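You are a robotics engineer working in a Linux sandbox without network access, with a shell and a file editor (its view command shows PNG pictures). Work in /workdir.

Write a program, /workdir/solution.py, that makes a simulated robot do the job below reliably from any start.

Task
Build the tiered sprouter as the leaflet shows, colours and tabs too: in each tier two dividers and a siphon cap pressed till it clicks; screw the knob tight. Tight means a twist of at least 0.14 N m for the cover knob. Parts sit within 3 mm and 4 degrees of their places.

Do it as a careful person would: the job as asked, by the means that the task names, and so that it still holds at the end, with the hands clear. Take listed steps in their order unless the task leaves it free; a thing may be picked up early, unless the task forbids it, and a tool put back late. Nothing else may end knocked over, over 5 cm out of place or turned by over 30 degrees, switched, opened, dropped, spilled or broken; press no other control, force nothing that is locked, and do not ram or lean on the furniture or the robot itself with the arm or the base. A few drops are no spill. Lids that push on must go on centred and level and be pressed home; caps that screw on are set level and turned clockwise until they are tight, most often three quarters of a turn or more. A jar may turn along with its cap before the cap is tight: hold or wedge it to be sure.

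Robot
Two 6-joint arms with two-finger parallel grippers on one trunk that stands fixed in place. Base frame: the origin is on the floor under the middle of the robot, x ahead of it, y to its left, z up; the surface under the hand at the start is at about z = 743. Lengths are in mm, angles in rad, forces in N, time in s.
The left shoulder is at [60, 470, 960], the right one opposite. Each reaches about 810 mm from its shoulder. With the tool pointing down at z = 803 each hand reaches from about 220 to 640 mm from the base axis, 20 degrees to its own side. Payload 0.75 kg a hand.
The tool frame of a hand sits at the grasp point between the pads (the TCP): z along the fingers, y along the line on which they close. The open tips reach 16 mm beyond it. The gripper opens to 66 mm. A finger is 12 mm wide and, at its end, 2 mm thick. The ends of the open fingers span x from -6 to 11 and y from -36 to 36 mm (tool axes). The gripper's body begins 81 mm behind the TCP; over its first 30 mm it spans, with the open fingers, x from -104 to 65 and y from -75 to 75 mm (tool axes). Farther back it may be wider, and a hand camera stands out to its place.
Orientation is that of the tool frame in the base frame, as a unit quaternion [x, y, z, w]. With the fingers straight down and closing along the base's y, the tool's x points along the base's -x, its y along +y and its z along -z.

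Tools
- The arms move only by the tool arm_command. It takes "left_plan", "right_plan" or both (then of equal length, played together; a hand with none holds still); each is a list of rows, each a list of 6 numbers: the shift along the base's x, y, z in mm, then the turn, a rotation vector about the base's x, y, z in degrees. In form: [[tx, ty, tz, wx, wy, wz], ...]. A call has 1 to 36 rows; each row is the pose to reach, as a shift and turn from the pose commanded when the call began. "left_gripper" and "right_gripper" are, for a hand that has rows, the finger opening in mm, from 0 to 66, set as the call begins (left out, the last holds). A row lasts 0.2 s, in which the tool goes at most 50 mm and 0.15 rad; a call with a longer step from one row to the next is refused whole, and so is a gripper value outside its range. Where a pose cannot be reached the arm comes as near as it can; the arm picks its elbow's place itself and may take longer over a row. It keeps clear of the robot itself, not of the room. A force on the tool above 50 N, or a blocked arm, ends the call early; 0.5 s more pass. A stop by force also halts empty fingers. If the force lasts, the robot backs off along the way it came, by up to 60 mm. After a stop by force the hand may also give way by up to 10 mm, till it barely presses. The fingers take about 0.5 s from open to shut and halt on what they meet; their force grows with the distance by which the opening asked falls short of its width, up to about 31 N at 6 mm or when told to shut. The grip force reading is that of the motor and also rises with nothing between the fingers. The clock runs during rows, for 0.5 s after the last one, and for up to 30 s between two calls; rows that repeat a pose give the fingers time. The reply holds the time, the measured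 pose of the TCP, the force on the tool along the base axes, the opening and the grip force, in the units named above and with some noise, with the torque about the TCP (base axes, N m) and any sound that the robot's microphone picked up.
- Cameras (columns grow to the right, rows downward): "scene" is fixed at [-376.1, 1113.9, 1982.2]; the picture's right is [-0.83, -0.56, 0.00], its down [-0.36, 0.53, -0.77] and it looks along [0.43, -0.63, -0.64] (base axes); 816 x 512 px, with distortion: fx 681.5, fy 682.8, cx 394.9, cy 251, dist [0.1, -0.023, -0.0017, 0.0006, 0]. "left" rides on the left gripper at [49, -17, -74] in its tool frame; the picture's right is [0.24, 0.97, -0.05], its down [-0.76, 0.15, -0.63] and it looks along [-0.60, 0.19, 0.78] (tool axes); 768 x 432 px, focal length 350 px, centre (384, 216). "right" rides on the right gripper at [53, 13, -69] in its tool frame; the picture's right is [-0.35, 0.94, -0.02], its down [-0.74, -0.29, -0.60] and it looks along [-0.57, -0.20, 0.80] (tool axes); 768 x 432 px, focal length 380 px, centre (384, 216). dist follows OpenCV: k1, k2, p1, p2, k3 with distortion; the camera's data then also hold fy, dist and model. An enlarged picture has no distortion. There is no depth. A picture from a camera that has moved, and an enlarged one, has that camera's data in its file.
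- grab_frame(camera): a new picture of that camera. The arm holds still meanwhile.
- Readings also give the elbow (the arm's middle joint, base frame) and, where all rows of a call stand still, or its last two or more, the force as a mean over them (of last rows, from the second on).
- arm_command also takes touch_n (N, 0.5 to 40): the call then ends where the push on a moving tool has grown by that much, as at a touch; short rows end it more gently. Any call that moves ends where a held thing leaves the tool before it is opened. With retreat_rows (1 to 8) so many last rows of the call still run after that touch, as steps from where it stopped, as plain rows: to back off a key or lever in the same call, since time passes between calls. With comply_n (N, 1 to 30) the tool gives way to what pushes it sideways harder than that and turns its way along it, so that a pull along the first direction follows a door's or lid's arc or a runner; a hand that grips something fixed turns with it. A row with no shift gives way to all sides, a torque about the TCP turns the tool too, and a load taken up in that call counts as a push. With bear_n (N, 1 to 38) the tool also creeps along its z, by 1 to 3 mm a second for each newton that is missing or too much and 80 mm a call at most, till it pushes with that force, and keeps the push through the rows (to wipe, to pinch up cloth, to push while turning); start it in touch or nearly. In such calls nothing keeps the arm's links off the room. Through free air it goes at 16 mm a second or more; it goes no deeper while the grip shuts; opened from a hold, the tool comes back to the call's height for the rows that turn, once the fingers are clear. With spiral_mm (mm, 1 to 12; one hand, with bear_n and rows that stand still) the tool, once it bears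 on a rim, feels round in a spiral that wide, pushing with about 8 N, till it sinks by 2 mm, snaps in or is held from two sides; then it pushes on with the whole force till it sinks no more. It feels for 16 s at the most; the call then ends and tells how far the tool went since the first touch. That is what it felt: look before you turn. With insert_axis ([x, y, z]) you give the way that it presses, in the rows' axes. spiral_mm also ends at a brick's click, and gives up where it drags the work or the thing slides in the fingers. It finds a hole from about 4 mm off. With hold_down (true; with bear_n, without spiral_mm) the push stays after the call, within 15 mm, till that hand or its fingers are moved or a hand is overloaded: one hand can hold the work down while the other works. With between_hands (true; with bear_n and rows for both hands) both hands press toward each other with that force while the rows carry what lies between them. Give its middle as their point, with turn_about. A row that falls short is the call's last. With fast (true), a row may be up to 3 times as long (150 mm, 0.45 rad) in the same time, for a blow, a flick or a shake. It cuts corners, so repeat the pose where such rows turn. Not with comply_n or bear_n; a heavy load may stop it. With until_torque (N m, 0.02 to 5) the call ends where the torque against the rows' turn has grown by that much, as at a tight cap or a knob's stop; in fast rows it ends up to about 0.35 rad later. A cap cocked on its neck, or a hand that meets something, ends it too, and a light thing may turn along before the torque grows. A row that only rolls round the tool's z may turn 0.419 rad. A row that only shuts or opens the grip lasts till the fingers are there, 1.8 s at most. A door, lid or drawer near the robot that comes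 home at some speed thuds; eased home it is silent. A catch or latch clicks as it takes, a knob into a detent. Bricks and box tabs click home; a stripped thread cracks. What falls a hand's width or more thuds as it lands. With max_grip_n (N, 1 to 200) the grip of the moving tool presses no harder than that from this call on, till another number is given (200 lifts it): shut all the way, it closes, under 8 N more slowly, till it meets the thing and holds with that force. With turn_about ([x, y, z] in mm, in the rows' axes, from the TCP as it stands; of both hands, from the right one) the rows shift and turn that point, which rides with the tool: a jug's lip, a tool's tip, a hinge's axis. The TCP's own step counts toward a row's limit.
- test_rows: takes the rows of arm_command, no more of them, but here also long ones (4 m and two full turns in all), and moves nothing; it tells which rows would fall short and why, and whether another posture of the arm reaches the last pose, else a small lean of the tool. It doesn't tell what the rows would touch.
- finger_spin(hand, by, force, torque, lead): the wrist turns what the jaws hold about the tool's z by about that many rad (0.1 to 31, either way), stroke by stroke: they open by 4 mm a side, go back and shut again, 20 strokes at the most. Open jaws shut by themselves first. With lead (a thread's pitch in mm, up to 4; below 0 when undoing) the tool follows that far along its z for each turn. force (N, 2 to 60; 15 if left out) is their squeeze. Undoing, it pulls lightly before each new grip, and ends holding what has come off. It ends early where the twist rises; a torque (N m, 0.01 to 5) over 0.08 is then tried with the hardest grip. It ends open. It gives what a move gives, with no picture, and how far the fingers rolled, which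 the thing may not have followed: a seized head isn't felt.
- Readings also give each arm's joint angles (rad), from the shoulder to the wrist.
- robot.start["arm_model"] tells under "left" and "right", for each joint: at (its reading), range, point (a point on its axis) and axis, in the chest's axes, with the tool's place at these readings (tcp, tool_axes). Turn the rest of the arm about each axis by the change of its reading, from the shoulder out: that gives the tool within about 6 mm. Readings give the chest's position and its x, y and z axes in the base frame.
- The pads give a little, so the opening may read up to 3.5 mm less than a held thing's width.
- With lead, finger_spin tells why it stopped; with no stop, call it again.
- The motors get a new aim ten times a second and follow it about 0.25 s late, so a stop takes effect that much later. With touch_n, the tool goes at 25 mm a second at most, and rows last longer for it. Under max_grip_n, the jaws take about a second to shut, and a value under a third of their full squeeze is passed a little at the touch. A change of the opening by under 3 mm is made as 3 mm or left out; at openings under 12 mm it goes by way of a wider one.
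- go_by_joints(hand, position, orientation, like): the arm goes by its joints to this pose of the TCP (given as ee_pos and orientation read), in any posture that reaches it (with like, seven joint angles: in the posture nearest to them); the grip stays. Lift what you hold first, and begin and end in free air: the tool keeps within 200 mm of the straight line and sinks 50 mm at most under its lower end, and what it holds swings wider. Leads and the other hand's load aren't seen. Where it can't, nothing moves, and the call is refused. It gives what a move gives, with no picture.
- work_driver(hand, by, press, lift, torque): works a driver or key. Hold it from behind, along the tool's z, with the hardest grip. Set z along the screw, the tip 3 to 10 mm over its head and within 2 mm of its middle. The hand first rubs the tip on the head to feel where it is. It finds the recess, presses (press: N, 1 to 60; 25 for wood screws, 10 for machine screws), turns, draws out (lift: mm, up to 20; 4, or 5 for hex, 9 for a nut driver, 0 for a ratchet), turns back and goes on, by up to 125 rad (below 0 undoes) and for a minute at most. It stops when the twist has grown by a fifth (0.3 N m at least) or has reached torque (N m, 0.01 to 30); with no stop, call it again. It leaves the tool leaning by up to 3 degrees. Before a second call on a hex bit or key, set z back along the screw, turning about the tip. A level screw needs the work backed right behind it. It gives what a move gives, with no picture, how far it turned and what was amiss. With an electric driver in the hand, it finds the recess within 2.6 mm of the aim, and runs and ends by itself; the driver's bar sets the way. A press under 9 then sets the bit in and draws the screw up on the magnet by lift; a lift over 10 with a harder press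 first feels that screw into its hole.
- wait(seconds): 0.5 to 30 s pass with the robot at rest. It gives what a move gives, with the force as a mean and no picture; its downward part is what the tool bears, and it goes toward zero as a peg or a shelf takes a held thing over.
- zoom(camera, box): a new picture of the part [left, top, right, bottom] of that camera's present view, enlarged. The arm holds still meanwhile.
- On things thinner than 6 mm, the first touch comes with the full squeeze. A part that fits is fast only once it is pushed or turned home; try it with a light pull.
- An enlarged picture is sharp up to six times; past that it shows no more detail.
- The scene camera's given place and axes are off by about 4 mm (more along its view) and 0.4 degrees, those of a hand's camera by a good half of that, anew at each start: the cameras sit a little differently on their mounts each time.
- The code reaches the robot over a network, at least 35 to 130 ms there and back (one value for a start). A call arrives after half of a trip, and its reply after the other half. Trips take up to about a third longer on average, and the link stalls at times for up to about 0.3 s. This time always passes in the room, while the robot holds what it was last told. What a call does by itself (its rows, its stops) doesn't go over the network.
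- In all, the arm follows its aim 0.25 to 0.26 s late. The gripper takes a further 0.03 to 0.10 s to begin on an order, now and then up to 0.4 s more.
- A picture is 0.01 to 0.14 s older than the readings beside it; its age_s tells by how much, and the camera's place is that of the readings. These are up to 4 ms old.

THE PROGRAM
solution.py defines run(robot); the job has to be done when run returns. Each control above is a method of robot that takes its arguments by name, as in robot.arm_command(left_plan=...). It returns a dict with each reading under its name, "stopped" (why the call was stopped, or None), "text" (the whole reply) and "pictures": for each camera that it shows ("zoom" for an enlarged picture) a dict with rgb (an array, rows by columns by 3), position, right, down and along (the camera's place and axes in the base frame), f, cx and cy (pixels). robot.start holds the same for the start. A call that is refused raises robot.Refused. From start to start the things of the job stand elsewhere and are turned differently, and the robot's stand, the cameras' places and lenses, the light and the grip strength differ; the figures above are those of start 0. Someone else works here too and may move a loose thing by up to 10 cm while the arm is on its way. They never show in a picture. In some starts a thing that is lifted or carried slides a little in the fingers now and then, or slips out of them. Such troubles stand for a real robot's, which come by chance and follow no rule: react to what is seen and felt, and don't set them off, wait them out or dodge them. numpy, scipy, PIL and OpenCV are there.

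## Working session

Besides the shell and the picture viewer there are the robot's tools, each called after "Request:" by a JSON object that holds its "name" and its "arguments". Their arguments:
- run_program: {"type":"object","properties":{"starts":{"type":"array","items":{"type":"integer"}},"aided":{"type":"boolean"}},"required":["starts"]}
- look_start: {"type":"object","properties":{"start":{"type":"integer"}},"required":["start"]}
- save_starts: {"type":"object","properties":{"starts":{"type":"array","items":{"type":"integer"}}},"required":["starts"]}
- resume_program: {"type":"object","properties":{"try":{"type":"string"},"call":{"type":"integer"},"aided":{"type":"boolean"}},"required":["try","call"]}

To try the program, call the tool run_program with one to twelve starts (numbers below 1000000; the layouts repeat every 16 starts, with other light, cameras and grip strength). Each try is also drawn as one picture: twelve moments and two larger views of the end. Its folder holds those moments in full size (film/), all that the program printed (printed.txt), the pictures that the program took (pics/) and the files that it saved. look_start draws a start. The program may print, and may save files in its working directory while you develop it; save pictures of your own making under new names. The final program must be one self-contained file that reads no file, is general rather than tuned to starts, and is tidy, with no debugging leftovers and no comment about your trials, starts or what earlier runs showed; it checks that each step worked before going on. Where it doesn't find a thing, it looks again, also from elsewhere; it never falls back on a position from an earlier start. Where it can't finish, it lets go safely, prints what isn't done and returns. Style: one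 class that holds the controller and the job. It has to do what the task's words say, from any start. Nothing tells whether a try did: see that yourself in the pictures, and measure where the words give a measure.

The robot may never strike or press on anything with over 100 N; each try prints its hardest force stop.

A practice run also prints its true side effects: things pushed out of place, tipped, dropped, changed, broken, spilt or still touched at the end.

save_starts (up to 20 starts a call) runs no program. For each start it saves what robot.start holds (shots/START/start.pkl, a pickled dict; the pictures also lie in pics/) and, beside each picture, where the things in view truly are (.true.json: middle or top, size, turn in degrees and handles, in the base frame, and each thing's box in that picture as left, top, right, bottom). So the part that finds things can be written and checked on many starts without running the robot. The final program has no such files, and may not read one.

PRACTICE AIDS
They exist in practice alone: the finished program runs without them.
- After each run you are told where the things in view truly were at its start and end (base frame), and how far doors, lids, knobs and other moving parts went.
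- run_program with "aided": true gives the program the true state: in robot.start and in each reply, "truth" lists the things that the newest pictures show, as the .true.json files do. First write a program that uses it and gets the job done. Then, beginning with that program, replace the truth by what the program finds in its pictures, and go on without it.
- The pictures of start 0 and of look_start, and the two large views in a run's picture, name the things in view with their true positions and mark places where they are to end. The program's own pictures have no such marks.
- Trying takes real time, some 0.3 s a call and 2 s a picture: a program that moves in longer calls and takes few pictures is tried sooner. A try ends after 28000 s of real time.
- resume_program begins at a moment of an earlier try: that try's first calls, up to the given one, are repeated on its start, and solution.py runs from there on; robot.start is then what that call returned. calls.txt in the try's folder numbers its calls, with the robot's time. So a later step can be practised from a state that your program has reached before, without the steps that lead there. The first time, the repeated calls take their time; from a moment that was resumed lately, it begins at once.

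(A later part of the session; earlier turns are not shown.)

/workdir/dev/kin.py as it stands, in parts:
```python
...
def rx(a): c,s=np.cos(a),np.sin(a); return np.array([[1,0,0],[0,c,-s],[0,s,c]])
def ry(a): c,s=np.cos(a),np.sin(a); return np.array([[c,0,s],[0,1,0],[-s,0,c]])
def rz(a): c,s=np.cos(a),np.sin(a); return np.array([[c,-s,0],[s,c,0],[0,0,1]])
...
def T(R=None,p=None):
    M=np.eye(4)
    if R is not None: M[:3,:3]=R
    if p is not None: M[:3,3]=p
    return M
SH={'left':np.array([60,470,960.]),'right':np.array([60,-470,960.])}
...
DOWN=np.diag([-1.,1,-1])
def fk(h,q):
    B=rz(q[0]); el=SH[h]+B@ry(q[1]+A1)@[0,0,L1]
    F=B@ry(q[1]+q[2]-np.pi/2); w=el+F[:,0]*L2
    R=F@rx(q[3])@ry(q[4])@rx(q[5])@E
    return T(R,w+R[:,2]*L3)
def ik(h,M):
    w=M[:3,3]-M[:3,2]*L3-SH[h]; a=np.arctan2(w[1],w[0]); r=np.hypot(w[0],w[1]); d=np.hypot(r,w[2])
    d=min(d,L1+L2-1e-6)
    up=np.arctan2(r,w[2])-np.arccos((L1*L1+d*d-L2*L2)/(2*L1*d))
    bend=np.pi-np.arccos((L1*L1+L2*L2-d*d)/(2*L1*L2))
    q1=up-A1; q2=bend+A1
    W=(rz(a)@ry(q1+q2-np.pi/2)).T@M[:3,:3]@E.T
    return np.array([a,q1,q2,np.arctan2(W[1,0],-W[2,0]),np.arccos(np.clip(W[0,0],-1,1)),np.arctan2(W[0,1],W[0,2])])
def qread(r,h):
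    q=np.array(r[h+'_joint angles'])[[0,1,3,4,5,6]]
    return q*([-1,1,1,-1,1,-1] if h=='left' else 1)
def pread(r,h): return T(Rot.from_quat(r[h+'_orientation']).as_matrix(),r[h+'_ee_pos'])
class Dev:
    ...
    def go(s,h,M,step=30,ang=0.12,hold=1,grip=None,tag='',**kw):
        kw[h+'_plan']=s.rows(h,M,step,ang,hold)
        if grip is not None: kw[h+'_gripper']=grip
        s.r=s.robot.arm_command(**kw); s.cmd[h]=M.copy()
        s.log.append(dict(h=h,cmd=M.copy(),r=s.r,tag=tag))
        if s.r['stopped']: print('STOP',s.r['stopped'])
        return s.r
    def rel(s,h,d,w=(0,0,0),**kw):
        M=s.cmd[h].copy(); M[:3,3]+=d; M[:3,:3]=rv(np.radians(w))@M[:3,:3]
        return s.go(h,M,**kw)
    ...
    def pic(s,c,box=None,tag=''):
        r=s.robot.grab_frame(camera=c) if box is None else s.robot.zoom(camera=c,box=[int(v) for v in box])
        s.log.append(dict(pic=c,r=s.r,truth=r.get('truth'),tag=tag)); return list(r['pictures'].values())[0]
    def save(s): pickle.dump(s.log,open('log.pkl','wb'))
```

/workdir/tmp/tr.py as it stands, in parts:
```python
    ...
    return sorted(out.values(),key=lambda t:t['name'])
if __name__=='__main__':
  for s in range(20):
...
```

Request:
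{"name": "run_program", "arguments": {"starts": [0], "aided": true}}

```text
start 0: the program ran to its end; ended at 161 s after 111 calls; force stops 0; side effects: none; picture: runs/005_start0/film.png
truly, at the start (base frame, mm): sprouter base middle [462.0, 69.0, 765.0], turned 125.0 degrees; green tier middle [489.0, 279.0, 772.0], turned 101.0 degrees; bed divider middle [414.0, -337.0, 764.0], turned 106.0 degrees; bed divider middle [419.0, -367.0, 764.0], turned 97.0 degrees; yellow tier middle [376.0, -219.0, 772.0], turned 115.0 degrees; bed divider middle [417.0, -414.0, 764.0], turned 99.0 degrees; bed divider middle [555.0, -330.0, 764.0], turned 99.0 degrees; orange tier middle [534.0, -190.0, 772.0], turned -73.0 degrees; bed divider middle [554.0, -377.0, 764.0], turned 105.0 degrees; bed divider middle [570.0, -402.0, 764.0], turned 101.0 degrees; sprouter cover middle [358.0, 253.0, 767.0], turned -78.0 degrees; siphon cap middle [483.0, 399.0, 760.0], turned -14.0 degrees; siphon cap middle [481.0, 463.0, 760.0], turned 129.0 degrees; siphon cap middle [340.0, 431.0, 760.0], turned -74.0 degrees; cover knob middle [285.0, 352.0, 761.0], turned -162.0 degrees; divider board middle [467.0, -269.0, 753.0], turned -81.0 degrees
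truly, at the end (base frame, mm): sprouter base middle [462.0, 69.0, 765.0], turned 125.0 degrees; green tier middle [489.0, 279.0, 772.0], turned 101.0 degrees; bed divider middle [414.0, -337.0, 764.0], turned 106.0 degrees; bed divider middle [419.0, -367.0, 764.0], turned 97.0 degrees; yellow tier middle [376.0, -219.0, 772.0], turned 115.0 degrees; bed divider middle [417.0, -414.0, 764.0], turned 99.0 degrees; bed divider middle [555.0, -330.0, 764.0], turned 99.0 degrees; orange tier middle [534.0, -190.0, 772.0], turned -73.0 degrees; bed divider middle [554.0, -377.0, 764.0], turned 105.0 degrees; bed divider middle [570.0, -402.0, 764.0], turned 101.0 degrees; sprouter cover middle [358.0, 253.0, 767.0], turned -78.0 degrees; siphon cap middle [483.0, 399.0, 760.0], turned -14.0 degrees; siphon cap middle [481.0, 463.0, 760.0], turned 129.0 degrees; siphon cap middle [340.0, 431.0, 760.0], turned -74.0 degrees; cover knob middle [285.0, 352.0, 761.0], turned -162.0 degrees; divider board middle [467.0, -269.0, 753.0], turned -81.0 degrees
/workdir/runs/005_start0
clock: 2.2
left_ee_pos: [342.8, 89.2, 995.5]
left_orientation: [0.001, 1.0, 0.006, -0.004]
left_force: [1.9, -2.6, 2.3]
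left_torque: [0.13, 0.11, -0.01]
left_width: 66.0
left_grasp_force: 0.1
left_joint angles: [0.932, 0.424, 0.0, 1.194, 0.0, 1.539, 0.93]
left_elbow: [166.1, 327.0, 1208.9]
right_ee_pos: [396.9, -105.4, 893.1]
right_orientation: [-0.003, 1.0, -0.009, -0.007]
right_force: [-6.9, -5.9, -0.3]
right_torque: [-0.14, 0.08, 0.04]
right_width: 66.0
right_grasp_force: 0.1
right_joint angles: [0.826, 0.576, 0.0, 1.286, -0.002, 1.302, 0.82]
right_elbow: [205.0, -313.1, 1179.1]
chest position: [0.0, 0.0, 960.0]
chest axes: [[1.0, 0.0, 0.0], [0.0, 1.0, 0.0], [0.0, 0.0, 1.0]]
122.90867018699646 161.0
```

```bash
cd /workdir && cat > tmp/an1.py <<'E'
import sys; sys.path.insert(0,'dev')
from kin import *
np.set_printoptions(precision=1,suppress=True,linewidth=200,formatter={'float':lambda v:f'{v:6.1f}'})
L=pickle.load(open(sys.argv[1]+'/log.pkl','rb')); pq=None
for e in L:
    h=e['h']; r=e['r']; P=pread(r,h); q=qread(r,h); qc=ik(h,e['cmd'])
    if e['tag'].startswith('step'):
        print(e['tag'].ljust(8),P[:3,3]-[400,-100,900],(q-qc)*1000,np.array(r[h+'_force']))
    else:
        print(e['tag'].ljust(8),P[:3,3]-e['cmd'][:3,3],(q-qc)*1000,''.join('+' if v>0.01 else '-' if v<-0.01 else '0' for v in (qc-pq)) if pq is not None else '',fk(h,q)[:3,3]-P[:3,3],np.array(r[h+'_force']))
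    pq=qc
E
python3 tmp/an1.py runs/005_start0 | head -90
```

```text
zero     [  -0.2   -0.2    0.0] [  -0.3    1.0    1.4    0.2    1.6   -0.3]  [  -0.3   -0.2   -0.8] [  -2.1   -1.6   -2.0]
jgo      [  -3.1   -5.4   -6.9] [  -1.6    0.8   22.8   -2.0   -1.2   -7.6] ++-0-+ [  -0.3   -0.0   -0.0] [  -6.9   -5.9   -0.3]
zero     [  -2.9   -4.9   -7.1] [  -1.6    2.8   21.8   -2.0   -1.2   -7.6] 000000 [  -0.4   -0.4   -0.5] [  -6.2   -6.8   -0.8]
step01   [  -2.5   -4.5   -7.3] [  -0.2    1.3   22.1   -2.0   -3.0   -6.2] [  -6.4   -5.9   -0.1]
step01   [  -2.0   -4.0   -7.5] [   1.3    2.9   23.3   -2.0   -4.8   -4.7] [  -6.1   -6.4   -0.2]
step01   [  -0.8   -2.6   -7.0] [   2.8    2.4   21.6   -2.0   -8.6   -3.2] [  -6.5   -6.8   -1.6]
step01   [  -0.2   -2.0   -7.3] [   4.2    3.0   20.9   -2.0  -10.5   -1.8] [  -6.0   -7.0   -1.0]
step01   [   0.9   -1.8   -7.0] [   3.7    2.5   20.3   -2.0   -8.3   -0.3] [  -6.7   -7.6   -1.1]
step01   [   2.0   -2.1   -7.5] [   3.1    3.0   22.6   -2.0  -10.2    0.1] [  -6.7   -6.4   -1.3]
step01   [   3.4   -1.7   -8.1] [   2.5    6.5   18.0   -2.0   -9.0   -0.5] [  -6.6   -6.6   -1.1]
step01   [   4.6   -1.8   -7.9] [   3.0    4.9   19.4   -2.0   -8.9    1.0] [  -8.2   -7.2   -1.4]
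step01   [   5.5   -2.1   -7.1] [   2.4    4.4   18.8   -2.0   -7.8    0.4] [  -7.6   -6.9   -0.6]
step01   [   6.6   -2.2   -7.6] [   1.8    3.9   19.3   -2.0   -9.7   -0.2] [  -7.7   -7.3   -2.1]
step0-1  [   6.6   -2.2   -7.6] [   0.4    6.4   14.8   -2.0   -7.8   -1.6] [  -7.1   -6.9   -0.6]
step0-1  [   6.7   -2.2   -7.6] [  -1.0    8.9   10.4   -2.0   -5.9   -3.0] [  -2.9   -3.8   -0.2]
step0-1  [   6.7   -2.2   -7.6] [  -2.5   11.5    6.0   -2.0   -4.0   -4.5] [   1.1    0.1    1.0]
step0-1  [   6.4   -2.0   -7.6] [  -1.9   14.0    1.6   -2.0   -2.2   -5.9] [   1.5    2.9    1.3]
step0-1  [   5.1   -2.3   -8.9] [  -3.3   16.5    2.3   -2.0   -1.3   -7.3] [   3.0    3.7    1.6]
step0-1  [   4.8   -2.3   -9.7] [  -2.8   19.0   -0.1   -2.0   -1.5   -8.8] [   3.5    3.5    2.7]
step0-1  [   2.6   -2.3  -11.4] [  -1.2   21.4    2.6   -2.0   -1.6   -6.2] [   4.1    4.1    1.0]
step0-1  [   1.8   -2.4  -12.8] [  -2.7   23.9    3.3   -2.0   -2.8   -7.7] [   4.3    3.8    1.7]
step0-1  [   1.1   -2.8  -13.7] [  -2.2   26.3    3.1   -2.0   -1.0   -7.2] [   4.5    4.8    0.4]
step0-1  [  -0.5   -2.6  -14.8] [  -1.6   28.8    1.8   -2.0   -1.2   -7.6] [   5.3    5.1    0.8]
step11   [  -0.6   -2.7  -14.9] [  -3.0   26.1    6.4   -2.0   -3.2   -9.0] [   3.3    2.8   -0.8]
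step11   [  -1.2   -1.8  -14.9] [  -3.3   23.5   11.1   -2.0   -5.1   -8.3] [   2.0    2.1   -0.4]
step11   [  -1.6   -1.4  -14.9] [  -2.6   20.8   15.7   -2.0   -7.1   -7.6] [  -2.0   -2.1   -1.7]
step11   [  -1.6   -1.3  -14.7] [  -4.0   18.1   20.4   -2.0   -9.1   -9.0] [  -4.4   -5.3   -1.7]
step11   [  -2.4   -0.1  -14.0] [  -1.3   15.4   22.1   -2.0  -11.1   -7.3] [  -4.9   -5.0   -2.5]
step11   [  -2.0    0.9  -12.9] [  -2.6   12.7   22.9   -2.0  -11.1   -8.6] [  -5.2   -6.0   -1.4]
step11   [  -1.8    2.8  -11.2] [  -3.0    9.9   22.7   -2.0  -11.2   -8.0] [  -5.3   -6.8   -1.9]
step11   [  -1.1    3.5   -9.3] [  -4.3    7.2   20.4   -2.0  -10.2   -7.3] [  -5.8   -7.1   -1.2]
step11   [  -1.7    4.8   -8.4] [  -1.6    4.4   22.3   -2.0  -10.3   -6.6] [  -6.4   -8.2   -0.8]
step11   [  -1.0    6.2   -7.7] [  -2.9    4.7   18.1   -2.0   -9.4   -7.9] [  -7.1   -7.3   -0.8]
step1-1  [  -1.0    6.3   -7.7] [  -1.6    7.4   13.3   -2.0   -7.3   -6.6] [  -3.9   -4.4    0.2]
step1-1  [  -1.0    6.3   -7.7] [  -0.3   10.2    8.4   -2.0   -5.2   -5.3] [   0.4    0.2    1.6]
step1-1  [  -1.1    5.9   -8.2] [   1.0   12.9    5.7   -2.0   -5.2   -4.0] [   4.0    3.4    0.8]
step1-1  [  -1.5    5.7   -8.9] [   2.4   15.7    3.9   -2.0   -3.1   -2.6] [   3.0    3.2    1.8]
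step1-1  [  -1.9    4.7  -10.1] [   3.7   18.4    3.1   -2.0   -2.1   -1.3] [   4.2    4.9    1.5]
step1-1  [  -1.6    4.4  -10.2] [   3.0   21.1   -1.6   -2.0   -0.1    0.0] [   4.9    5.3    2.8]
step1-1  [  -2.4    3.2  -12.2] [   4.4   23.8    0.7   -2.0   -2.1    1.4] [   4.5    5.6    0.8]
step1-1  [  -1.8    1.4  -13.5] [   2.7   26.5    1.1   -2.0   -1.1   -1.3] [   4.4    6.1    0.7]
step1-1  [  -2.4    0.5  -15.2] [   4.0   29.1    1.4   -2.0   -1.2    0.0] [   5.4    5.6    0.1]
step1-1  [  -3.0   -0.6  -16.7] [   3.4   31.8    1.8   -2.0   -3.2   -0.6] [   5.5    6.8    0.9]
step21   [  -2.8   -0.9  -16.8] [   3.4   32.8    3.6   -2.0   -5.9   -0.6] [   3.5    4.7   -0.6]
step21   [  -2.2   -1.2  -16.9] [   1.4   33.7    5.3   -2.0   -8.7   -1.6] [   3.0    4.8   -0.5]
step21   [  -2.5   -1.5  -16.9] [   1.4   34.7    7.1   -2.0   -7.4   -1.6] [   3.0    3.1   -1.4]
step21   [  -3.1   -2.2  -16.7] [   1.4   35.7    8.9   -2.0   -7.2   -1.6] [  -0.1    1.2   -2.8]
step21   [  -3.5   -2.6  -16.7] [   1.4   36.6   10.7   -2.0   -5.9   -1.6] [  -0.5    0.3   -2.7]
step21   [  -3.6   -2.9  -16.6] [   1.4   37.5   12.5   -2.0   -7.7   -1.6] [   0.0   -0.1   -2.5]
step21   [  -4.0   -3.4  -16.3] [   1.4   38.5   14.4   -2.0   -6.4   -1.6] [  -1.7   -1.9   -3.5]
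step21   [  -4.4   -3.7  -16.5] [   1.4   39.4   16.2   -2.0   -7.2   -1.6] [  -0.5   -1.1   -2.8]
step21   [  -4.4   -3.8  -16.4] [   1.4   40.3   18.1   -2.0   -9.0   -1.6] [  -1.0   -1.6   -3.9]
step21   [  -4.4   -3.6  -15.4] [   1.4   41.2   14.9   -2.0   -5.7   -1.6] [  -1.6   -1.1   -3.2]
step2-1  [  -4.4   -3.6  -15.3] [   1.4   40.3   13.1   -2.0   -3.0   -1.6] [  -0.2    0.1   -3.0]
step2-1  [  -4.4   -3.6  -15.3] [   1.4   39.4   11.2   -2.0   -0.2   -1.6] [   0.5   -0.8   -3.1]
step2-1  [  -3.8   -3.0  -15.2] [   1.4   38.5    9.4   -2.0   -3.4   -1.6] [   4.6    4.7   -1.5]
step2-1  [  -3.7   -3.0  -15.2] [   1.4   37.5    7.5   -2.0   -0.7   -1.6] [   1.9    2.1   -2.2]
step2-1  [  -3.0   -2.1  -15.2] [   1.4   36.6    5.7   -2.0   -2.9   -1.6] [   5.2    5.5   -0.4]
step2-1  [  -2.6   -1.6  -15.2] [   1.4   35.7    3.9   -2.0   -3.2   -1.6] [   5.8    7.7    0.9]
step2-1  [  -2.4   -1.5  -15.0] [   1.4   34.7    2.1   -2.0   -2.4   -1.6] [   4.4    5.7   -1.1]
step2-1  [  -2.4   -1.6  -16.1] [   1.4   33.7    4.3   -2.0   -2.7   -1.6] [   5.5    6.6   -0.2]
step2-1  [  -2.5   -1.7  -16.9] [   1.4   32.8    5.6   -2.0   -3.9   -1.6] [   6.8    6.9    1.2]
step2-1  [  -2.5   -1.8  -16.9] [   1.4   31.8    3.8   -2.0   -1.2   -1.6] [   2.0    3.5    0.1]
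rand     [  -4.4   -1.4  -24.7] [   2.2   38.0   26.5    0.5  -14.9    9.2] ---++- [   0.2   -0.4   -0.5] [  -1.5   -0.9   -3.8]
zero     [  -4.0   -2.6  -24.2] [   0.2   37.0   26.5    0.5  -11.9   -0.8] 000000 [  -0.0   -0.3   -0.5] [   0.1    0.0   -2.6]
rand     [  -1.4   -3.0  -11.0] [  -5.0   31.4   -3.4    9.7    6.3  -12.2] +-+--+ [   0.2    0.1   -0.3] [   3.9    6.2   -2.0]
rand     [  -1.5   -0.0   -9.5] [   2.3   28.6    2.2    1.5   -6.6   -1.8] --+++- [  -0.7    0.1   -0.4] [   4.0    2.9   -2.1]
rand     [  -0.6   -3.7   -6.8] [  -4.2    1.7   20.1   -1.3   -6.7   -9.4] ++-+++ [  -0.1    0.1    0.4] [  -6.5   -6.7   -2.6]
rand     [  -1.2    0.7  -10.5] [   7.0   31.6   -3.7   -5.0    5.5   11.7] --+--- [  -0.4    0.3   -0.0] [   5.4    6.1   -0.2]
rand     [  -4.1   -1.6   -4.4] [   3.0    2.8   15.1    0.4   -3.1   -0.8] -+--++ [  -0.2   -0.0   -0.4] [  -5.9   -4.2   -1.4]
zero     [  -4.1   -1.6   -4.4] [   3.0    2.8   15.1    0.4   -3.1   -0.8] 000000 [  -0.2   -0.0   -0.4] [  -5.8   -3.7   -1.4]
rand     [  -1.7   -0.4   -9.9] [   3.8   29.8   -2.1   -5.0    1.2    6.7] --++-- [  -0.2   -0.2   -0.3] [   4.1    3.7   -0.7]
rand     [  -1.8   -0.1   -6.7] [   2.8   24.8   -1.0   -2.4    3.6    4.7] --++-- [  -0.4    0.1   -0.4] [   5.0    2.7    0.1]
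rand     [  -6.0   -0.7   -4.2] [   0.2    1.6   11.8    4.3    7.1   -7.3] -+---+ [   0.1   -0.1   -0.1] [  -4.9   -1.1    0.5]
rand     [  -4.2   -2.1   -5.7] [  -1.7    3.0   17.2   -0.2   -6.5    2.2] ++-++- [  -0.2    0.0   -0.1] [  -5.6   -2.4   -0.7]
rand     [  -3.6   -3.0  -15.7] [  -1.3   31.0   19.0   -3.2   -7.0   -6.3] +--+++ [  -0.5    0.3   -0.2] [  -1.3   -1.1   -3.5]
zero     [  -3.2   -2.8  -15.3] [  -1.3   31.0   18.0   -3.2   -7.0   -6.3] 000000 [  -0.6    0.2   -0.4] [  -1.1   -0.4   -3.8]
rand     [   0.5   -0.4  -12.0] [  -1.5   36.8   -4.8    0.2    6.0    0.3] +----- [   0.1    0.2   -0.2] [   6.7    4.2    0.6]
rand     [  -1.5   -1.8  -12.2] [  -6.3   25.3   11.1   10.6   -3.2   -8.6] +-+-0+ [   0.3   -0.2   -0.6] [  -1.9   -2.3   -2.4]
rand     [  -3.1    0.9   -5.1] [   0.8    2.0   15.0    5.8   -3.7   -0.4] -+-++- [  -0.0   -0.4    0.1] [  -6.7   -1.5   -2.2]
rand     [  -0.1   -1.1   -1.8] [  -2.2    4.7   -0.3    5.3    3.6  -10.3] ++++-+ [  -0.4    0.2   -0.6] [   1.1    0.9    2.6]
rand     [  -3.7   -0.0  -13.6] [   5.0   34.5   -2.3   -0.1    7.2  -10.3] --++-+ [  -0.4    0.2   -0.2] [   5.8    2.9   -1.5]
zero     [  -4.0   -0.3  -13.7] [   3.0   34.5   -0.3    0.9    6.2  -10.3] 000000 [  -0.2   -0.4   -0.6] [   6.4    3.9   -1.0]
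rand     [  -3.8    1.1   -9.9] [   3.5   15.2   13.3    0.9   -1.2    2.6] ----+- [   0.5    0.1    0.2] [  -4.8    0.2   -3.3]
rand     [  -0.9   -1.9   -9.0] [  -3.8   31.8   -5.5   -2.1    7.9   -7.6] +-++-+ [  -0.2    0.4   -0.5] [   7.0    0.1   -0.3]
rand     [  -3.8   -4.8   -6.3] [  -4.1    2.5   14.6    5.7    7.2    0.2] ++---- [  -0.2    0.2   -0.2] [  -5.0   -3.6   -0.9]
rand     [  -3.4   -0.4   -5.2] [   3.8    5.3   12.6   -5.7   -3.4   -3.2] -+-+++ [   0.1    0.1   -0.5] [  -7.7   -1.1   -2.0]
rand     [   0.7    0.9  -13.2] [   4.7   35.5   -0.5   -2.9   -1.3    3.5] --+-+- [  -0.1    0.3   -0.2] [   5.4    0.9    0.0]
zero     [   0.7    0.9  -13.2] [   4.7   35.5   -0.5   -2.9   -1.3    3.5] 000000 [  -0.1    0.3   -0.2] [   5.3    0.3   -0.3]
rand     [  -2.4   -3.0   -3.7] [  -3.5    2.5   11.9    5.1   -2.2   -8.9] +++--+ [  -0.1    0.2    0.1] [  -4.8   -5.2   -0.2]
```

```bash
cd /workdir && cat >> dev/kin.py <<'E'
def camtool(r,h):
    p=r['pictures'][h]; R=np.array([p['right'],p['down'],p['along']]).T
    return np.linalg.inv(pread(r,h))@T(R,p['position'])
def tool(az,tilt=0,lean=0):
    return rz(np.radians(az))@ry(-np.radians(tilt))@rx(np.radians(lean))@DOWN
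def lookpose(X,P,R,dist,v=-0.25):
    d=X[:3,:3]@np.array([0,v,1]); d/=np.linalg.norm(d)
    return T(R,np.array(P)-R@(X[:3,3]+d*dist))
def reach(h,M): return np.linalg.norm(M[:3,3]-M[:3,2]*L3-SH[h])
E
cat dev/kin.py > solution.py; cat >> solution.py <<'E'
def run(robot):
    D=Dev(robot); t=time.time(); print('t0',t%10000)
    tr=robot.start['truth']
    for h,sg in (('left',1),('right',-1)):
        X=camtool(robot.start,h)
        o='right' if h=='left' else 'left'
        D.go(o,T(tool(0),[400,-sg*560,1000]),step=45)
        tier=min([x for x in tr if 'tier' in x['name']],key=lambda x:np.linalg.norm(x['centre']-SH[h]))
        base=[x for x in tr if 'base' in x['name']][0]
        P=np.array(tier['centre']); az0=np.degrees(np.arctan2(*(P-SH[h])[[1,0]]))
        D.go(h,lookpose(X,P,tool(az0),300),step=45,hold=2); D.pic(h,tag='open')
        for g in (40,20,0):
            D.rel(h,[0,0,0],grip=g,hold=2); D.pic(h,tag=f'g{g}')
        for az,ti,le,di in [(0,0,0,220),(60,0,0,230),(120,0,0,230),(-60,0,0,230),(-120,0,0,230),(0,-20,0,220),(0,25,0,230),(0,0,25,230),(0,0,-25,230),(0,0,0,380)]:
            M=lookpose(X,P,tool(az0+az,ti,le),di)
            if reach(h,M)>595: print('far',az); continue
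            if abs(az)==60 or ti==-20: D.go(h,lookpose(X,P,tool(az0),230),ang=.145,hold=0)
            D.go(h,M,step=45,ang=.145,hold=1); D.pic(h,tag=tier['name'])
        P=np.array(base['centre']); az0=np.degrees(np.arctan2(*(P-SH[h])[[1,0]]))
        for az,ti,le,di in [(0,0,0,330),(0,0,0,240),(0,25,0,240)]:
            M=lookpose(X,P,tool(az0+az,ti,le),di)
            if reach(h,M)>595: print('far',az); continue
            D.go(h,M,step=45,ang=.145,hold=1); D.pic(h,tag=base['name'])
        D.rel(h,[-50,sg*50,100],step=45)
    print(time.time()-t, D.r['clock'])
    D.save()
E
```

```text
(no output)
```

Request:
{"name": "run_program", "arguments": {"starts": [0,1,2,13], "aided": true}}

```text
start 0: the program ran to its end; ended at 85 s after 74 calls; force stops 0; side effects: none; picture: runs/006_start0/film.png
truly, at the start (base frame, mm): sprouter base middle [462.0, 69.0, 765.0], turned 125.0 degrees; green tier middle [489.0, 279.0, 772.0], turned 101.0 degrees; bed divider middle [414.0, -337.0, 764.0], turned 106.0 degrees; bed divider middle [419.0, -367.0, 764.0], turned 97.0 degrees; yellow tier middle [376.0, -219.0, 772.0], turned 115.0 degrees; bed divider middle [417.0, -414.0, 764.0], turned 99.0 degrees; bed divider middle [555.0, -330.0, 764.0], turned 99.0 degrees; orange tier middle [534.0, -190.0, 772.0], turned -73.0 degrees; bed divider middle [554.0, -377.0, 764.0], turned 105.0 degrees; bed divider middle [570.0, -402.0, 764.0], turned 101.0 degrees; sprouter cover middle [358.0, 253.0, 767.0], turned -78.0 degrees; siphon cap middle [483.0, 399.0, 760.0], turned -14.0 degrees; siphon cap middle [481.0, 463.0, 760.0], turned 129.0 degrees; siphon cap middle [340.0, 431.0, 760.0], turned -74.0 degrees; cover knob middle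 [285.0, 352.0, 761.0], turned -162.0 degrees; divider board middle [467.0, -269.0, 753.0], turned -81.0 degrees
truly, at the end (base frame, mm): sprouter base middle [462.0, 69.0, 765.0], turned 125.0 degrees; green tier middle [489.0, 279.0, 772.0], turned 101.0 degrees; bed divider middle [414.0, -337.0, 764.0], turned 106.0 degrees; bed divider middle [419.0, -367.0, 764.0], turned 97.0 degrees; yellow tier middle [376.0, -219.0, 772.0], turned 115.0 degrees; bed divider middle [417.0, -414.0, 764.0], turned 99.0 degrees; bed divider middle [555.0, -330.0, 764.0], turned 99.0 degrees; orange tier middle [534.0, -190.0, 772.0], turned -73.0 degrees; bed divider middle [554.0, -377.0, 764.0], turned 105.0 degrees; bed divider middle [570.0, -402.0, 764.0], turned 101.0 degrees; sprouter cover middle [358.0, 253.0, 767.0], turned -78.0 degrees; siphon cap middle [483.0, 399.0, 760.0], turned -14.0 degrees; siphon cap middle [481.0, 463.0, 760.0], turned 129.0 degrees; siphon cap middle [340.0, 431.0, 760.0], turned -74.0 degrees; cover knob middle [285.0, 352.0, 761.0], turned -162.0 degrees; divider board middle [467.0, -269.0, 753.0], turned -81.0 degrees
t0 908.4652779102325
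far 0
far 0
84.3209068775177 85.5

start 1: the program ran to its end; ended at 90 s after 78 calls; force stops 0; side effects: none; picture: runs/006_start1/film.png
truly, at the start (base frame, mm): sprouter base middle [415.0, -53.0, 753.0], turned 83.0 degrees; green tier middle [520.0, -262.0, 761.0], turned -85.0 degrees; bed divider middle [350.0, -413.0, 752.0], turned 71.0 degrees; bed divider middle [343.0, -463.0, 752.0], turned -95.0 degrees; yellow tier middle [370.0, -260.0, 761.0], turned 99.0 degrees; bed divider middle [350.0, -488.0, 752.0], turned 90.0 degrees; bed divider middle [493.0, -406.0, 752.0], turned 81.0 degrees; orange tier middle [365.0, 166.0, 760.0], turned 81.0 degrees; bed divider middle [526.0, -433.0, 752.0], turned 87.0 degrees; bed divider middle [523.0, -475.0, 752.0], turned 93.0 degrees; sprouter cover middle [507.0, 146.0, 755.0], turned -89.0 degrees; siphon cap middle [591.0, 253.0, 747.0], turned -144.0 degrees; siphon cap middle [563.0, 370.0, 739.0], turned -150.0 degrees; siphon cap middle [304.0, 371.0, 739.0], turned 166.0 degrees; cover knob middle [420.0, 372.0, 749.0], turned -33.0 degrees; divider board middle [428.0, -344.0, 741.0], turned -90.0 degrees
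truly, at the end (base frame, mm): sprouter base middle [415.0, -53.0, 753.0], turned 83.0 degrees; green tier middle [520.0, -262.0, 761.0], turned -85.0 degrees; bed divider middle [350.0, -413.0, 752.0], turned 71.0 degrees; bed divider middle [343.0, -463.0, 752.0], turned -95.0 degrees; yellow tier middle [370.0, -260.0, 761.0], turned 99.0 degrees; bed divider middle [350.0, -488.0, 752.0], turned 90.0 degrees; bed divider middle [493.0, -406.0, 752.0], turned 81.0 degrees; orange tier middle [365.0, 166.0, 760.0], turned 81.0 degrees; bed divider middle [526.0, -433.0, 752.0], turned 87.0 degrees; bed divider middle [523.0, -475.0, 752.0], turned 93.0 degrees; sprouter cover middle [507.0, 146.0, 755.0], turned -89.0 degrees; siphon cap middle [591.0, 253.0, 747.0], turned -144.0 degrees; siphon cap middle [563.0, 370.0, 739.0], turned -150.0 degrees; siphon cap middle [304.0, 371.0, 739.0], turned 166.0 degrees; cover knob middle [420.0, 372.0, 749.0], turned -33.0 degrees; divider board middle [428.0, -344.0, 741.0], turned -90.0 degrees
t0 917.9002194404602
86.73475432395935 89.9

start 2: the program ran to its end; ended at 86 s after 74 calls; force stops 0; side effects: none; picture: runs/006_start2/film.png
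truly, at the start (base frame, mm): sprouter base middle [470.0, -48.0, 771.0], turned -127.0 degrees; green tier middle [545.0, 202.0, 778.0], turned 89.0 degrees; bed divider middle [338.0, -382.0, 770.0], turned 85.0 degrees; bed divider middle [329.0, -436.0, 770.0], turned 83.0 degrees; yellow tier middle [389.0, 207.0, 778.0], turned 88.0 degrees; bed divider middle [333.0, -472.0, 770.0], turned -117.0 degrees; bed divider middle [466.0, -419.0, 770.0], turned 93.0 degrees; orange tier middle [491.0, -285.0, 779.0], turned 73.0 degrees; bed divider middle [479.0, -454.0, 770.0], turned 83.0 degrees; bed divider middle [464.0, -505.0, 770.0], turned 85.0 degrees; sprouter cover middle [336.0, -271.0, 774.0], turned 85.0 degrees; siphon cap middle [604.0, 308.0, 765.0], turned -30.0 degrees; siphon cap middle [591.0, 350.0, 765.0], turned -24.0 degrees; siphon cap middle [455.0, 422.0, 758.0], turned -71.0 degrees; cover knob middle [335.0, 407.0, 759.0], turned -142.0 degrees; divider board middle [417.0, -341.0, 759.0], turned -97.0 degrees
truly, at the end (base frame, mm): sprouter base middle [470.0, -48.0, 771.0], turned -127.0 degrees; green tier middle [545.0, 202.0, 778.0], turned 89.0 degrees; bed divider middle [338.0, -382.0, 770.0], turned 85.0 degrees; bed divider middle [329.0, -436.0, 770.0], turned 83.0 degrees; yellow tier middle [389.0, 207.0, 778.0], turned 88.0 degrees; bed divider middle [333.0, -472.0, 770.0], turned -117.0 degrees; bed divider middle [466.0, -419.0, 770.0], turned 93.0 degrees; orange tier middle [491.0, -285.0, 779.0], turned 73.0 degrees; bed divider middle [479.0, -454.0, 770.0], turned 83.0 degrees; bed divider middle [464.0, -505.0, 770.0], turned 85.0 degrees; sprouter cover middle [336.0, -271.0, 774.0], turned 85.0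 degrees; siphon cap middle [604.0, 308.0, 765.0], turned -30.0 degrees; siphon cap middle [591.0, 350.0, 765.0], turned -24.0 degrees; siphon cap middle [455.0, 422.0, 758.0], turned -71.0 degrees; cover knob middle [335.0, 407.0, 759.0], turned -142.0 degrees; divider board middle [417.0, -341.0, 759.0], turned -97.0 degrees
t0 917.6898756027222
far 0
far 0
83.32372713088989 85.6

start 13: the program ran to its end; ended at 76 s after 69 calls; force stops 0; side effects: none; picture: runs/006_start13/film.png
truly, at the start (base frame, mm): sprouter base middle [445.0, -65.0, 759.0], turned -22.0 degrees; green tier middle [486.0, -264.0, 766.0], turned -79.0 degrees; bed divider middle [350.0, -395.0, 758.0], turned 86.0 degrees; bed divider middle [348.0, -425.0, 758.0], turned 93.0 degrees; yellow tier middle [520.0, 150.0, 767.0], turned 83.0 degrees; bed divider middle [313.0, -455.0, 758.0], turned 92.0 degrees; bed divider middle [464.0, -397.0, 758.0], turned 96.0 degrees; orange tier middle [353.0, -283.0, 766.0], turned 89.0 degrees; bed divider middle [489.0, -427.0, 758.0], turned 82.0 degrees; bed divider middle [451.0, -484.0, 758.0], turned 99.0 degrees; sprouter cover middle [364.0, 189.0, 762.0], turned 74.0 degrees; siphon cap middle [588.0, 313.0, 755.0], turned -179.0 degrees; siphon cap middle [553.0, 365.0, 755.0], turned 80.0 degrees; siphon cap middle [348.0, 381.0, 755.0], turned 63.0 degrees; cover knob middle [401.0, 392.0, 757.0], turned 21.0 degrees; siphon board middle [462.0, 224.0, 743.0], turned -98.0 degrees
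truly, at the end (base frame, mm): sprouter base middle [445.0, -65.0, 759.0], turned -22.0 degrees; green tier middle [486.0, -264.0, 766.0], turned -79.0 degrees; bed divider middle [350.0, -395.0, 758.0], turned 86.0 degrees; bed divider middle [348.0, -425.0, 758.0], turned 93.0 degrees; yellow tier middle [520.0, 150.0, 767.0], turned 83.0 degrees; bed divider middle [313.0, -455.0, 758.0], turned 92.0 degrees; bed divider middle [464.0, -397.0, 758.0], turned 96.0 degrees; orange tier middle [353.0, -283.0, 766.0], turned 89.0 degrees; bed divider middle [489.0, -427.0, 758.0], turned 82.0 degrees; bed divider middle [451.0, -484.0, 758.0], turned 99.0 degrees; sprouter cover middle [364.0, 189.0, 762.0], turned 74.0 degrees; siphon cap middle [588.0, 313.0, 755.0], turned -179.0 degrees; siphon cap middle [348.0, 381.0, 755.0], turned 63.0 degrees; cover knob middle [401.0, 392.0, 757.0], turned 21.0 degrees; divider board middle [411.0, -345.0, 748.0], turned -94.0 degrees; siphon board middle [462.0, 224.0, 743.0], turned -98.0 degrees
t0 918.1493396759033
far 120
far 0
far 0
far 0
77.26923537254333 76.2
```

```bash
cd /workdir && cat > tmp/mont.py <<'E'
import sys,cv2,numpy as np,os
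def mont(ims,cols=3,w=512,out='tmp/a.png',names=None):
    h=int(w*ims[0].shape[0]/ims[0].shape[1]); o=[]
    for i,im in enumerate(ims):
        im=cv2.resize(im,(w,h),interpolation=cv2.INTER_AREA if w<im.shape[1] else cv2.INTER_CUBIC)
        if names: cv2.putText(im,names[i],(4,16),0,.5,(255,255,0),1)
        o.append(im)
    while len(o)%cols: o.append(np.zeros_like(o[0]))
    cv2.imwrite(out,np.vstack([np.hstack(o[i:i+cols]) for i in range(0,len(o),cols)]))
if __name__=='__main__':
    fs=sys.argv[3:]
    mont([cv2.imread(f) for f in fs],int(sys.argv[1]),int(sys.argv[2]),names=[os.path.basename(f)[:-4] for f in fs])
E
python3 tmp/mont.py 3 512 $(ls runs/006_start0/pics/*left.png | tail -n +2 | head -15)
```

```text
(no output)
```

View /workdir/tmp/a.png

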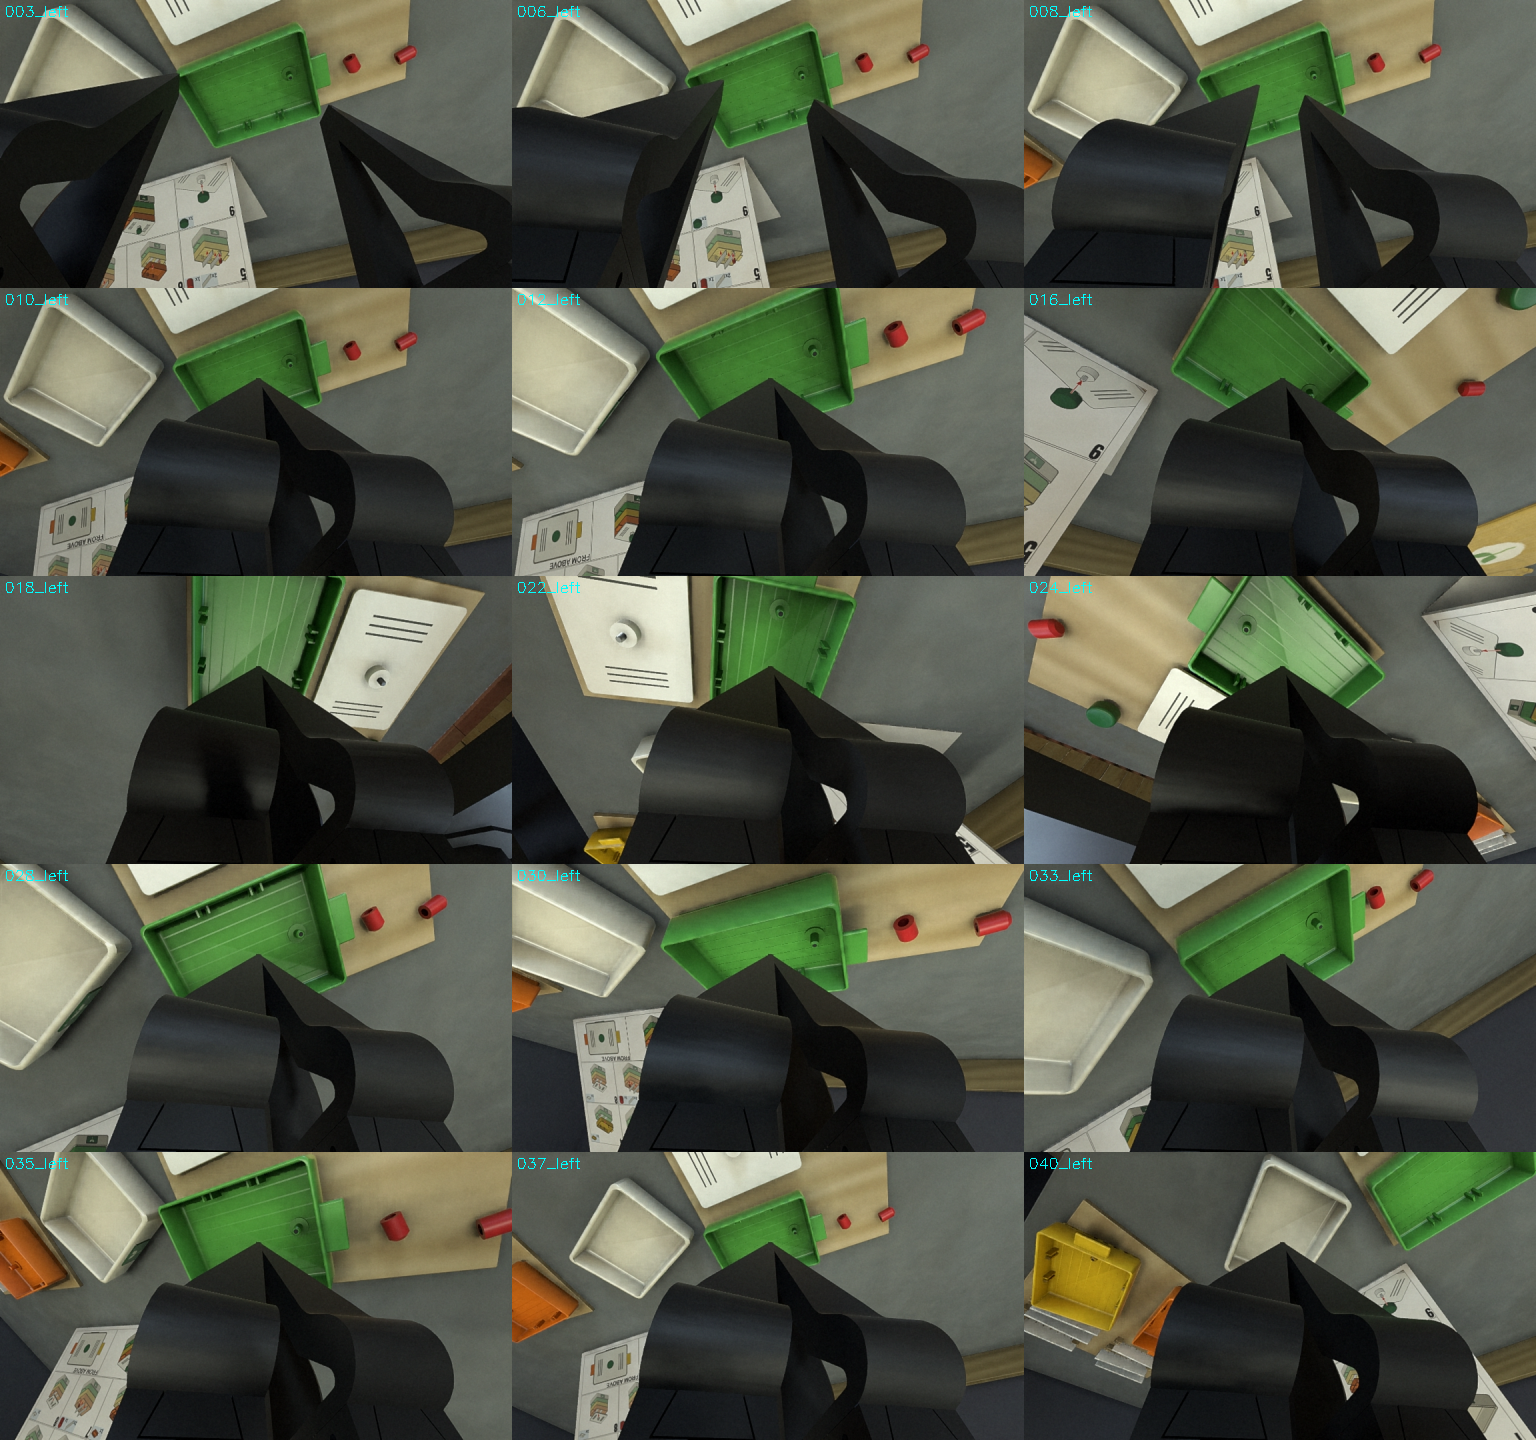

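```bash
cd /workdir && cat >> dev/kin.py <<'E'
def zbox(u,v,z): return [u-384/z,v-216/z,u+384/z,v+216/z]
def proj(p,P):
    d=np.array(P)-p['position']; return p['cx']+p['f']*(d@p['right'])/(d@p['along']),p['cy']+p['f']*(d@p['down'])/(d@p['along'])
def campose(X,P,az,el,dist):
    a,e=np.radians([az,el]); al=np.array([np.cos(a)*np.cos(e),np.sin(a)*np.cos(e),-np.sin(e)]); ri=np.array([-np.sin(a),np.cos(a),0]); 
    return T(np.array([ri,np.cross(al,ri),al]).T,np.array(P)-al*dist)@np.linalg.inv(X)
E
cat dev/kin.py > solution.py; cat >> solution.py <<'E'
def run(robot):
    D=Dev(robot)
    X={h:camtool(robot.start,h) for h in SH}
    def see(h,P,az,el,dist,zs):
        M=campose(X[h],P,az,el,dist); print(h,P,np.round(M[:3,3]),round(reach(h,M)),np.round(ik(h,M),2))
        U=M.copy(); U[2,3]=max(U[2,3],900)
        if D.cmd[h][2,3]<890: D.rel(h,[0,0,900-D.cmd[h][2,3]],hold=0)
        D.go(h,U,hold=0); D.go(h,M,hold=2); D.pic(h)
        for z in zs: D.pic(h,zbox(384,216,z))
    see('left',[489,279,772],11,88,230,[1.6,3])
    see('left',[489,279,772],11,45,200,[1.6,3])
    see('left',[489,279,772],-79,14,230,[1.6,3])
    see('left',[358,253,760],-78,15,230,[1.6,3])
    see('left',[358,253,760],12,88,230,[1.6,4])
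    see('left',[285,352,760],-78,25,150,[3])
    see('left',[483,399,760],-14,35,130,[3])
    see('left',[483,399,760],76,70,130,[3])
    see('left',[462,69,765],-55,65,260,[1.6])
    see('right',[417,-414,764],99,30,160,[1.6,3])
    see('right',[417,-414,764],9,45,160,[1.6,3])
    see('right',[376,-219,772],25,88,230,[1.6,3])
    see('right',[376,-219,772],115,45,200,[1.6,3])
    D.save()
E
```

```text
(no output)
```

Request:
{"name": "run_program", "arguments": {"starts": [0], "aided": true}}

```text
start 0: the program ran to its end; ended at 75 s after 69 calls; force stops 0; side effects: none; picture: runs/007_start0/film.png
truly, at the start (base frame, mm): sprouter base middle [462.0, 69.0, 765.0], turned 125.0 degrees; green tier middle [489.0, 279.0, 772.0], turned 101.0 degrees; bed divider middle [414.0, -337.0, 764.0], turned 106.0 degrees; bed divider middle [419.0, -367.0, 764.0], turned 97.0 degrees; yellow tier middle [376.0, -219.0, 772.0], turned 115.0 degrees; bed divider middle [417.0, -414.0, 764.0], turned 99.0 degrees; bed divider middle [555.0, -330.0, 764.0], turned 99.0 degrees; orange tier middle [534.0, -190.0, 772.0], turned -73.0 degrees; bed divider middle [554.0, -377.0, 764.0], turned 105.0 degrees; bed divider middle [570.0, -402.0, 764.0], turned 101.0 degrees; sprouter cover middle [358.0, 253.0, 767.0], turned -78.0 degrees; siphon cap middle [483.0, 399.0, 760.0], turned -14.0 degrees; siphon cap middle [481.0, 463.0, 760.0], turned 129.0 degrees; siphon cap middle [340.0, 431.0, 760.0], turned -74.0 degrees; cover knob middle [285.0, 352.0, 761.0], turned -162.0 degrees; divider board middle [467.0, -269.0, 753.0], turned -81.0 degrees
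truly, at the end (base frame, mm): sprouter base middle [462.0, 69.0, 765.0], turned 125.0 degrees; green tier middle [489.0, 279.0, 772.0], turned 101.0 degrees; bed divider middle [414.0, -337.0, 764.0], turned 106.0 degrees; bed divider middle [419.0, -367.0, 764.0], turned 97.0 degrees; yellow tier middle [376.0, -219.0, 772.0], turned 115.0 degrees; bed divider middle [417.0, -414.0, 764.0], turned 99.0 degrees; bed divider middle [555.0, -330.0, 764.0], turned 99.0 degrees; orange tier middle [534.0, -190.0, 772.0], turned -73.0 degrees; bed divider middle [554.0, -377.0, 764.0], turned 105.0 degrees; bed divider middle [570.0, -402.0, 764.0], turned 101.0 degrees; sprouter cover middle [358.0, 253.0, 767.0], turned -78.0 degrees; siphon cap middle [483.0, 399.0, 760.0], turned -14.0 degrees; siphon cap middle [481.0, 463.0, 760.0], turned 129.0 degrees; siphon cap middle [340.0, 431.0, 760.0], turned -74.0 degrees; cover knob middle [285.0, 352.0, 761.0], turned -162.0 degrees; divider board middle [467.0, -269.0, 753.0], turned -81.0 degrees
left [489, 279, 772] [477. 277. 910.] 567 [-0.29  0.82  0.92 -0.36  1.94 -0.3 ]
left [489, 279, 772] [409. 264. 843.] 391 [-0.55  0.31  1.93  0.04  0.79 -0.53]
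left [489, 279, 772] [463. 412. 798.] 396 [ 0.16  0.53  1.91 -0.84  0.94  2.4 ]
left [358, 253, 760] [330. 386. 788.] 259 [ 0.13  0.3   2.46 -1.09  0.73  2.71]
left [358, 253, 760] [346. 251. 898.] 452 [-0.43  0.44  1.65 -0.41  1.56 -0.3 ]
left [285, 352, 760] [274. 407. 778.] 208 [ 0.12  0.19  2.64 -0.99  0.55  2.66]
left [483, 399, 760] [448. 408. 776.] 340 [-0.11  0.39  2.15 -0.27  0.35  0.62]
left [483, 399, 760] [478. 379. 793.] 424 [-0.06  0.54  1.79 -0.44  0.88 -0.86]
left [462, 69, 765] [417. 133. 914.] 561 [-0.75  0.72  0.97 -0.    1.7   0.44]
right [417, -414, 764] [ 421. -476.  801.] 380 [-0.22  0.43  1.98  0.47  0.93 -2.63]
right [417, -414, 764] [ 366. -416.  816.] 289 [ 0.19  0.13  2.34 -0.04  0.53 -0.3 ]
right [376, -219, 772] [ 370. -215.  914.] 527 [ 0.64  0.64  1.23  0.11  1.88 -0.16]
right [376, -219, 772] [ 404. -293.  852.] 394 [ 0.4   0.29  1.92  0.17  0.93 -2.06]
```

```bash
cd /workdir && ls runs/007_start0/pics/*zoom.png | xargs -n1 basename | tr '\n' ' '; python3 tmp/mont.py 2 768 $(ls runs/007_start0/pics/*zoom.png | head -8); cp tmp/a.png tmp/b.png; python3 tmp/mont.py 3 600 $(ls runs/007_start0/pics/*zoom.png | tail -n +9)
```

```text
004_zoom.png 005_zoom.png 010_zoom.png 011_zoom.png 017_zoom.png 018_zoom.png 024_zoom.png 025_zoom.png 031_zoom.png 032_zoom.png 037_zoom.png 043_zoom.png 049_zoom.png 055_zoom.png 060_zoom.png 061_zoom.png 067_zoom.png 068_zoom.png 074_zoom.png 075_zoom.png 080_zoom.png 081_zoom.png 
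```

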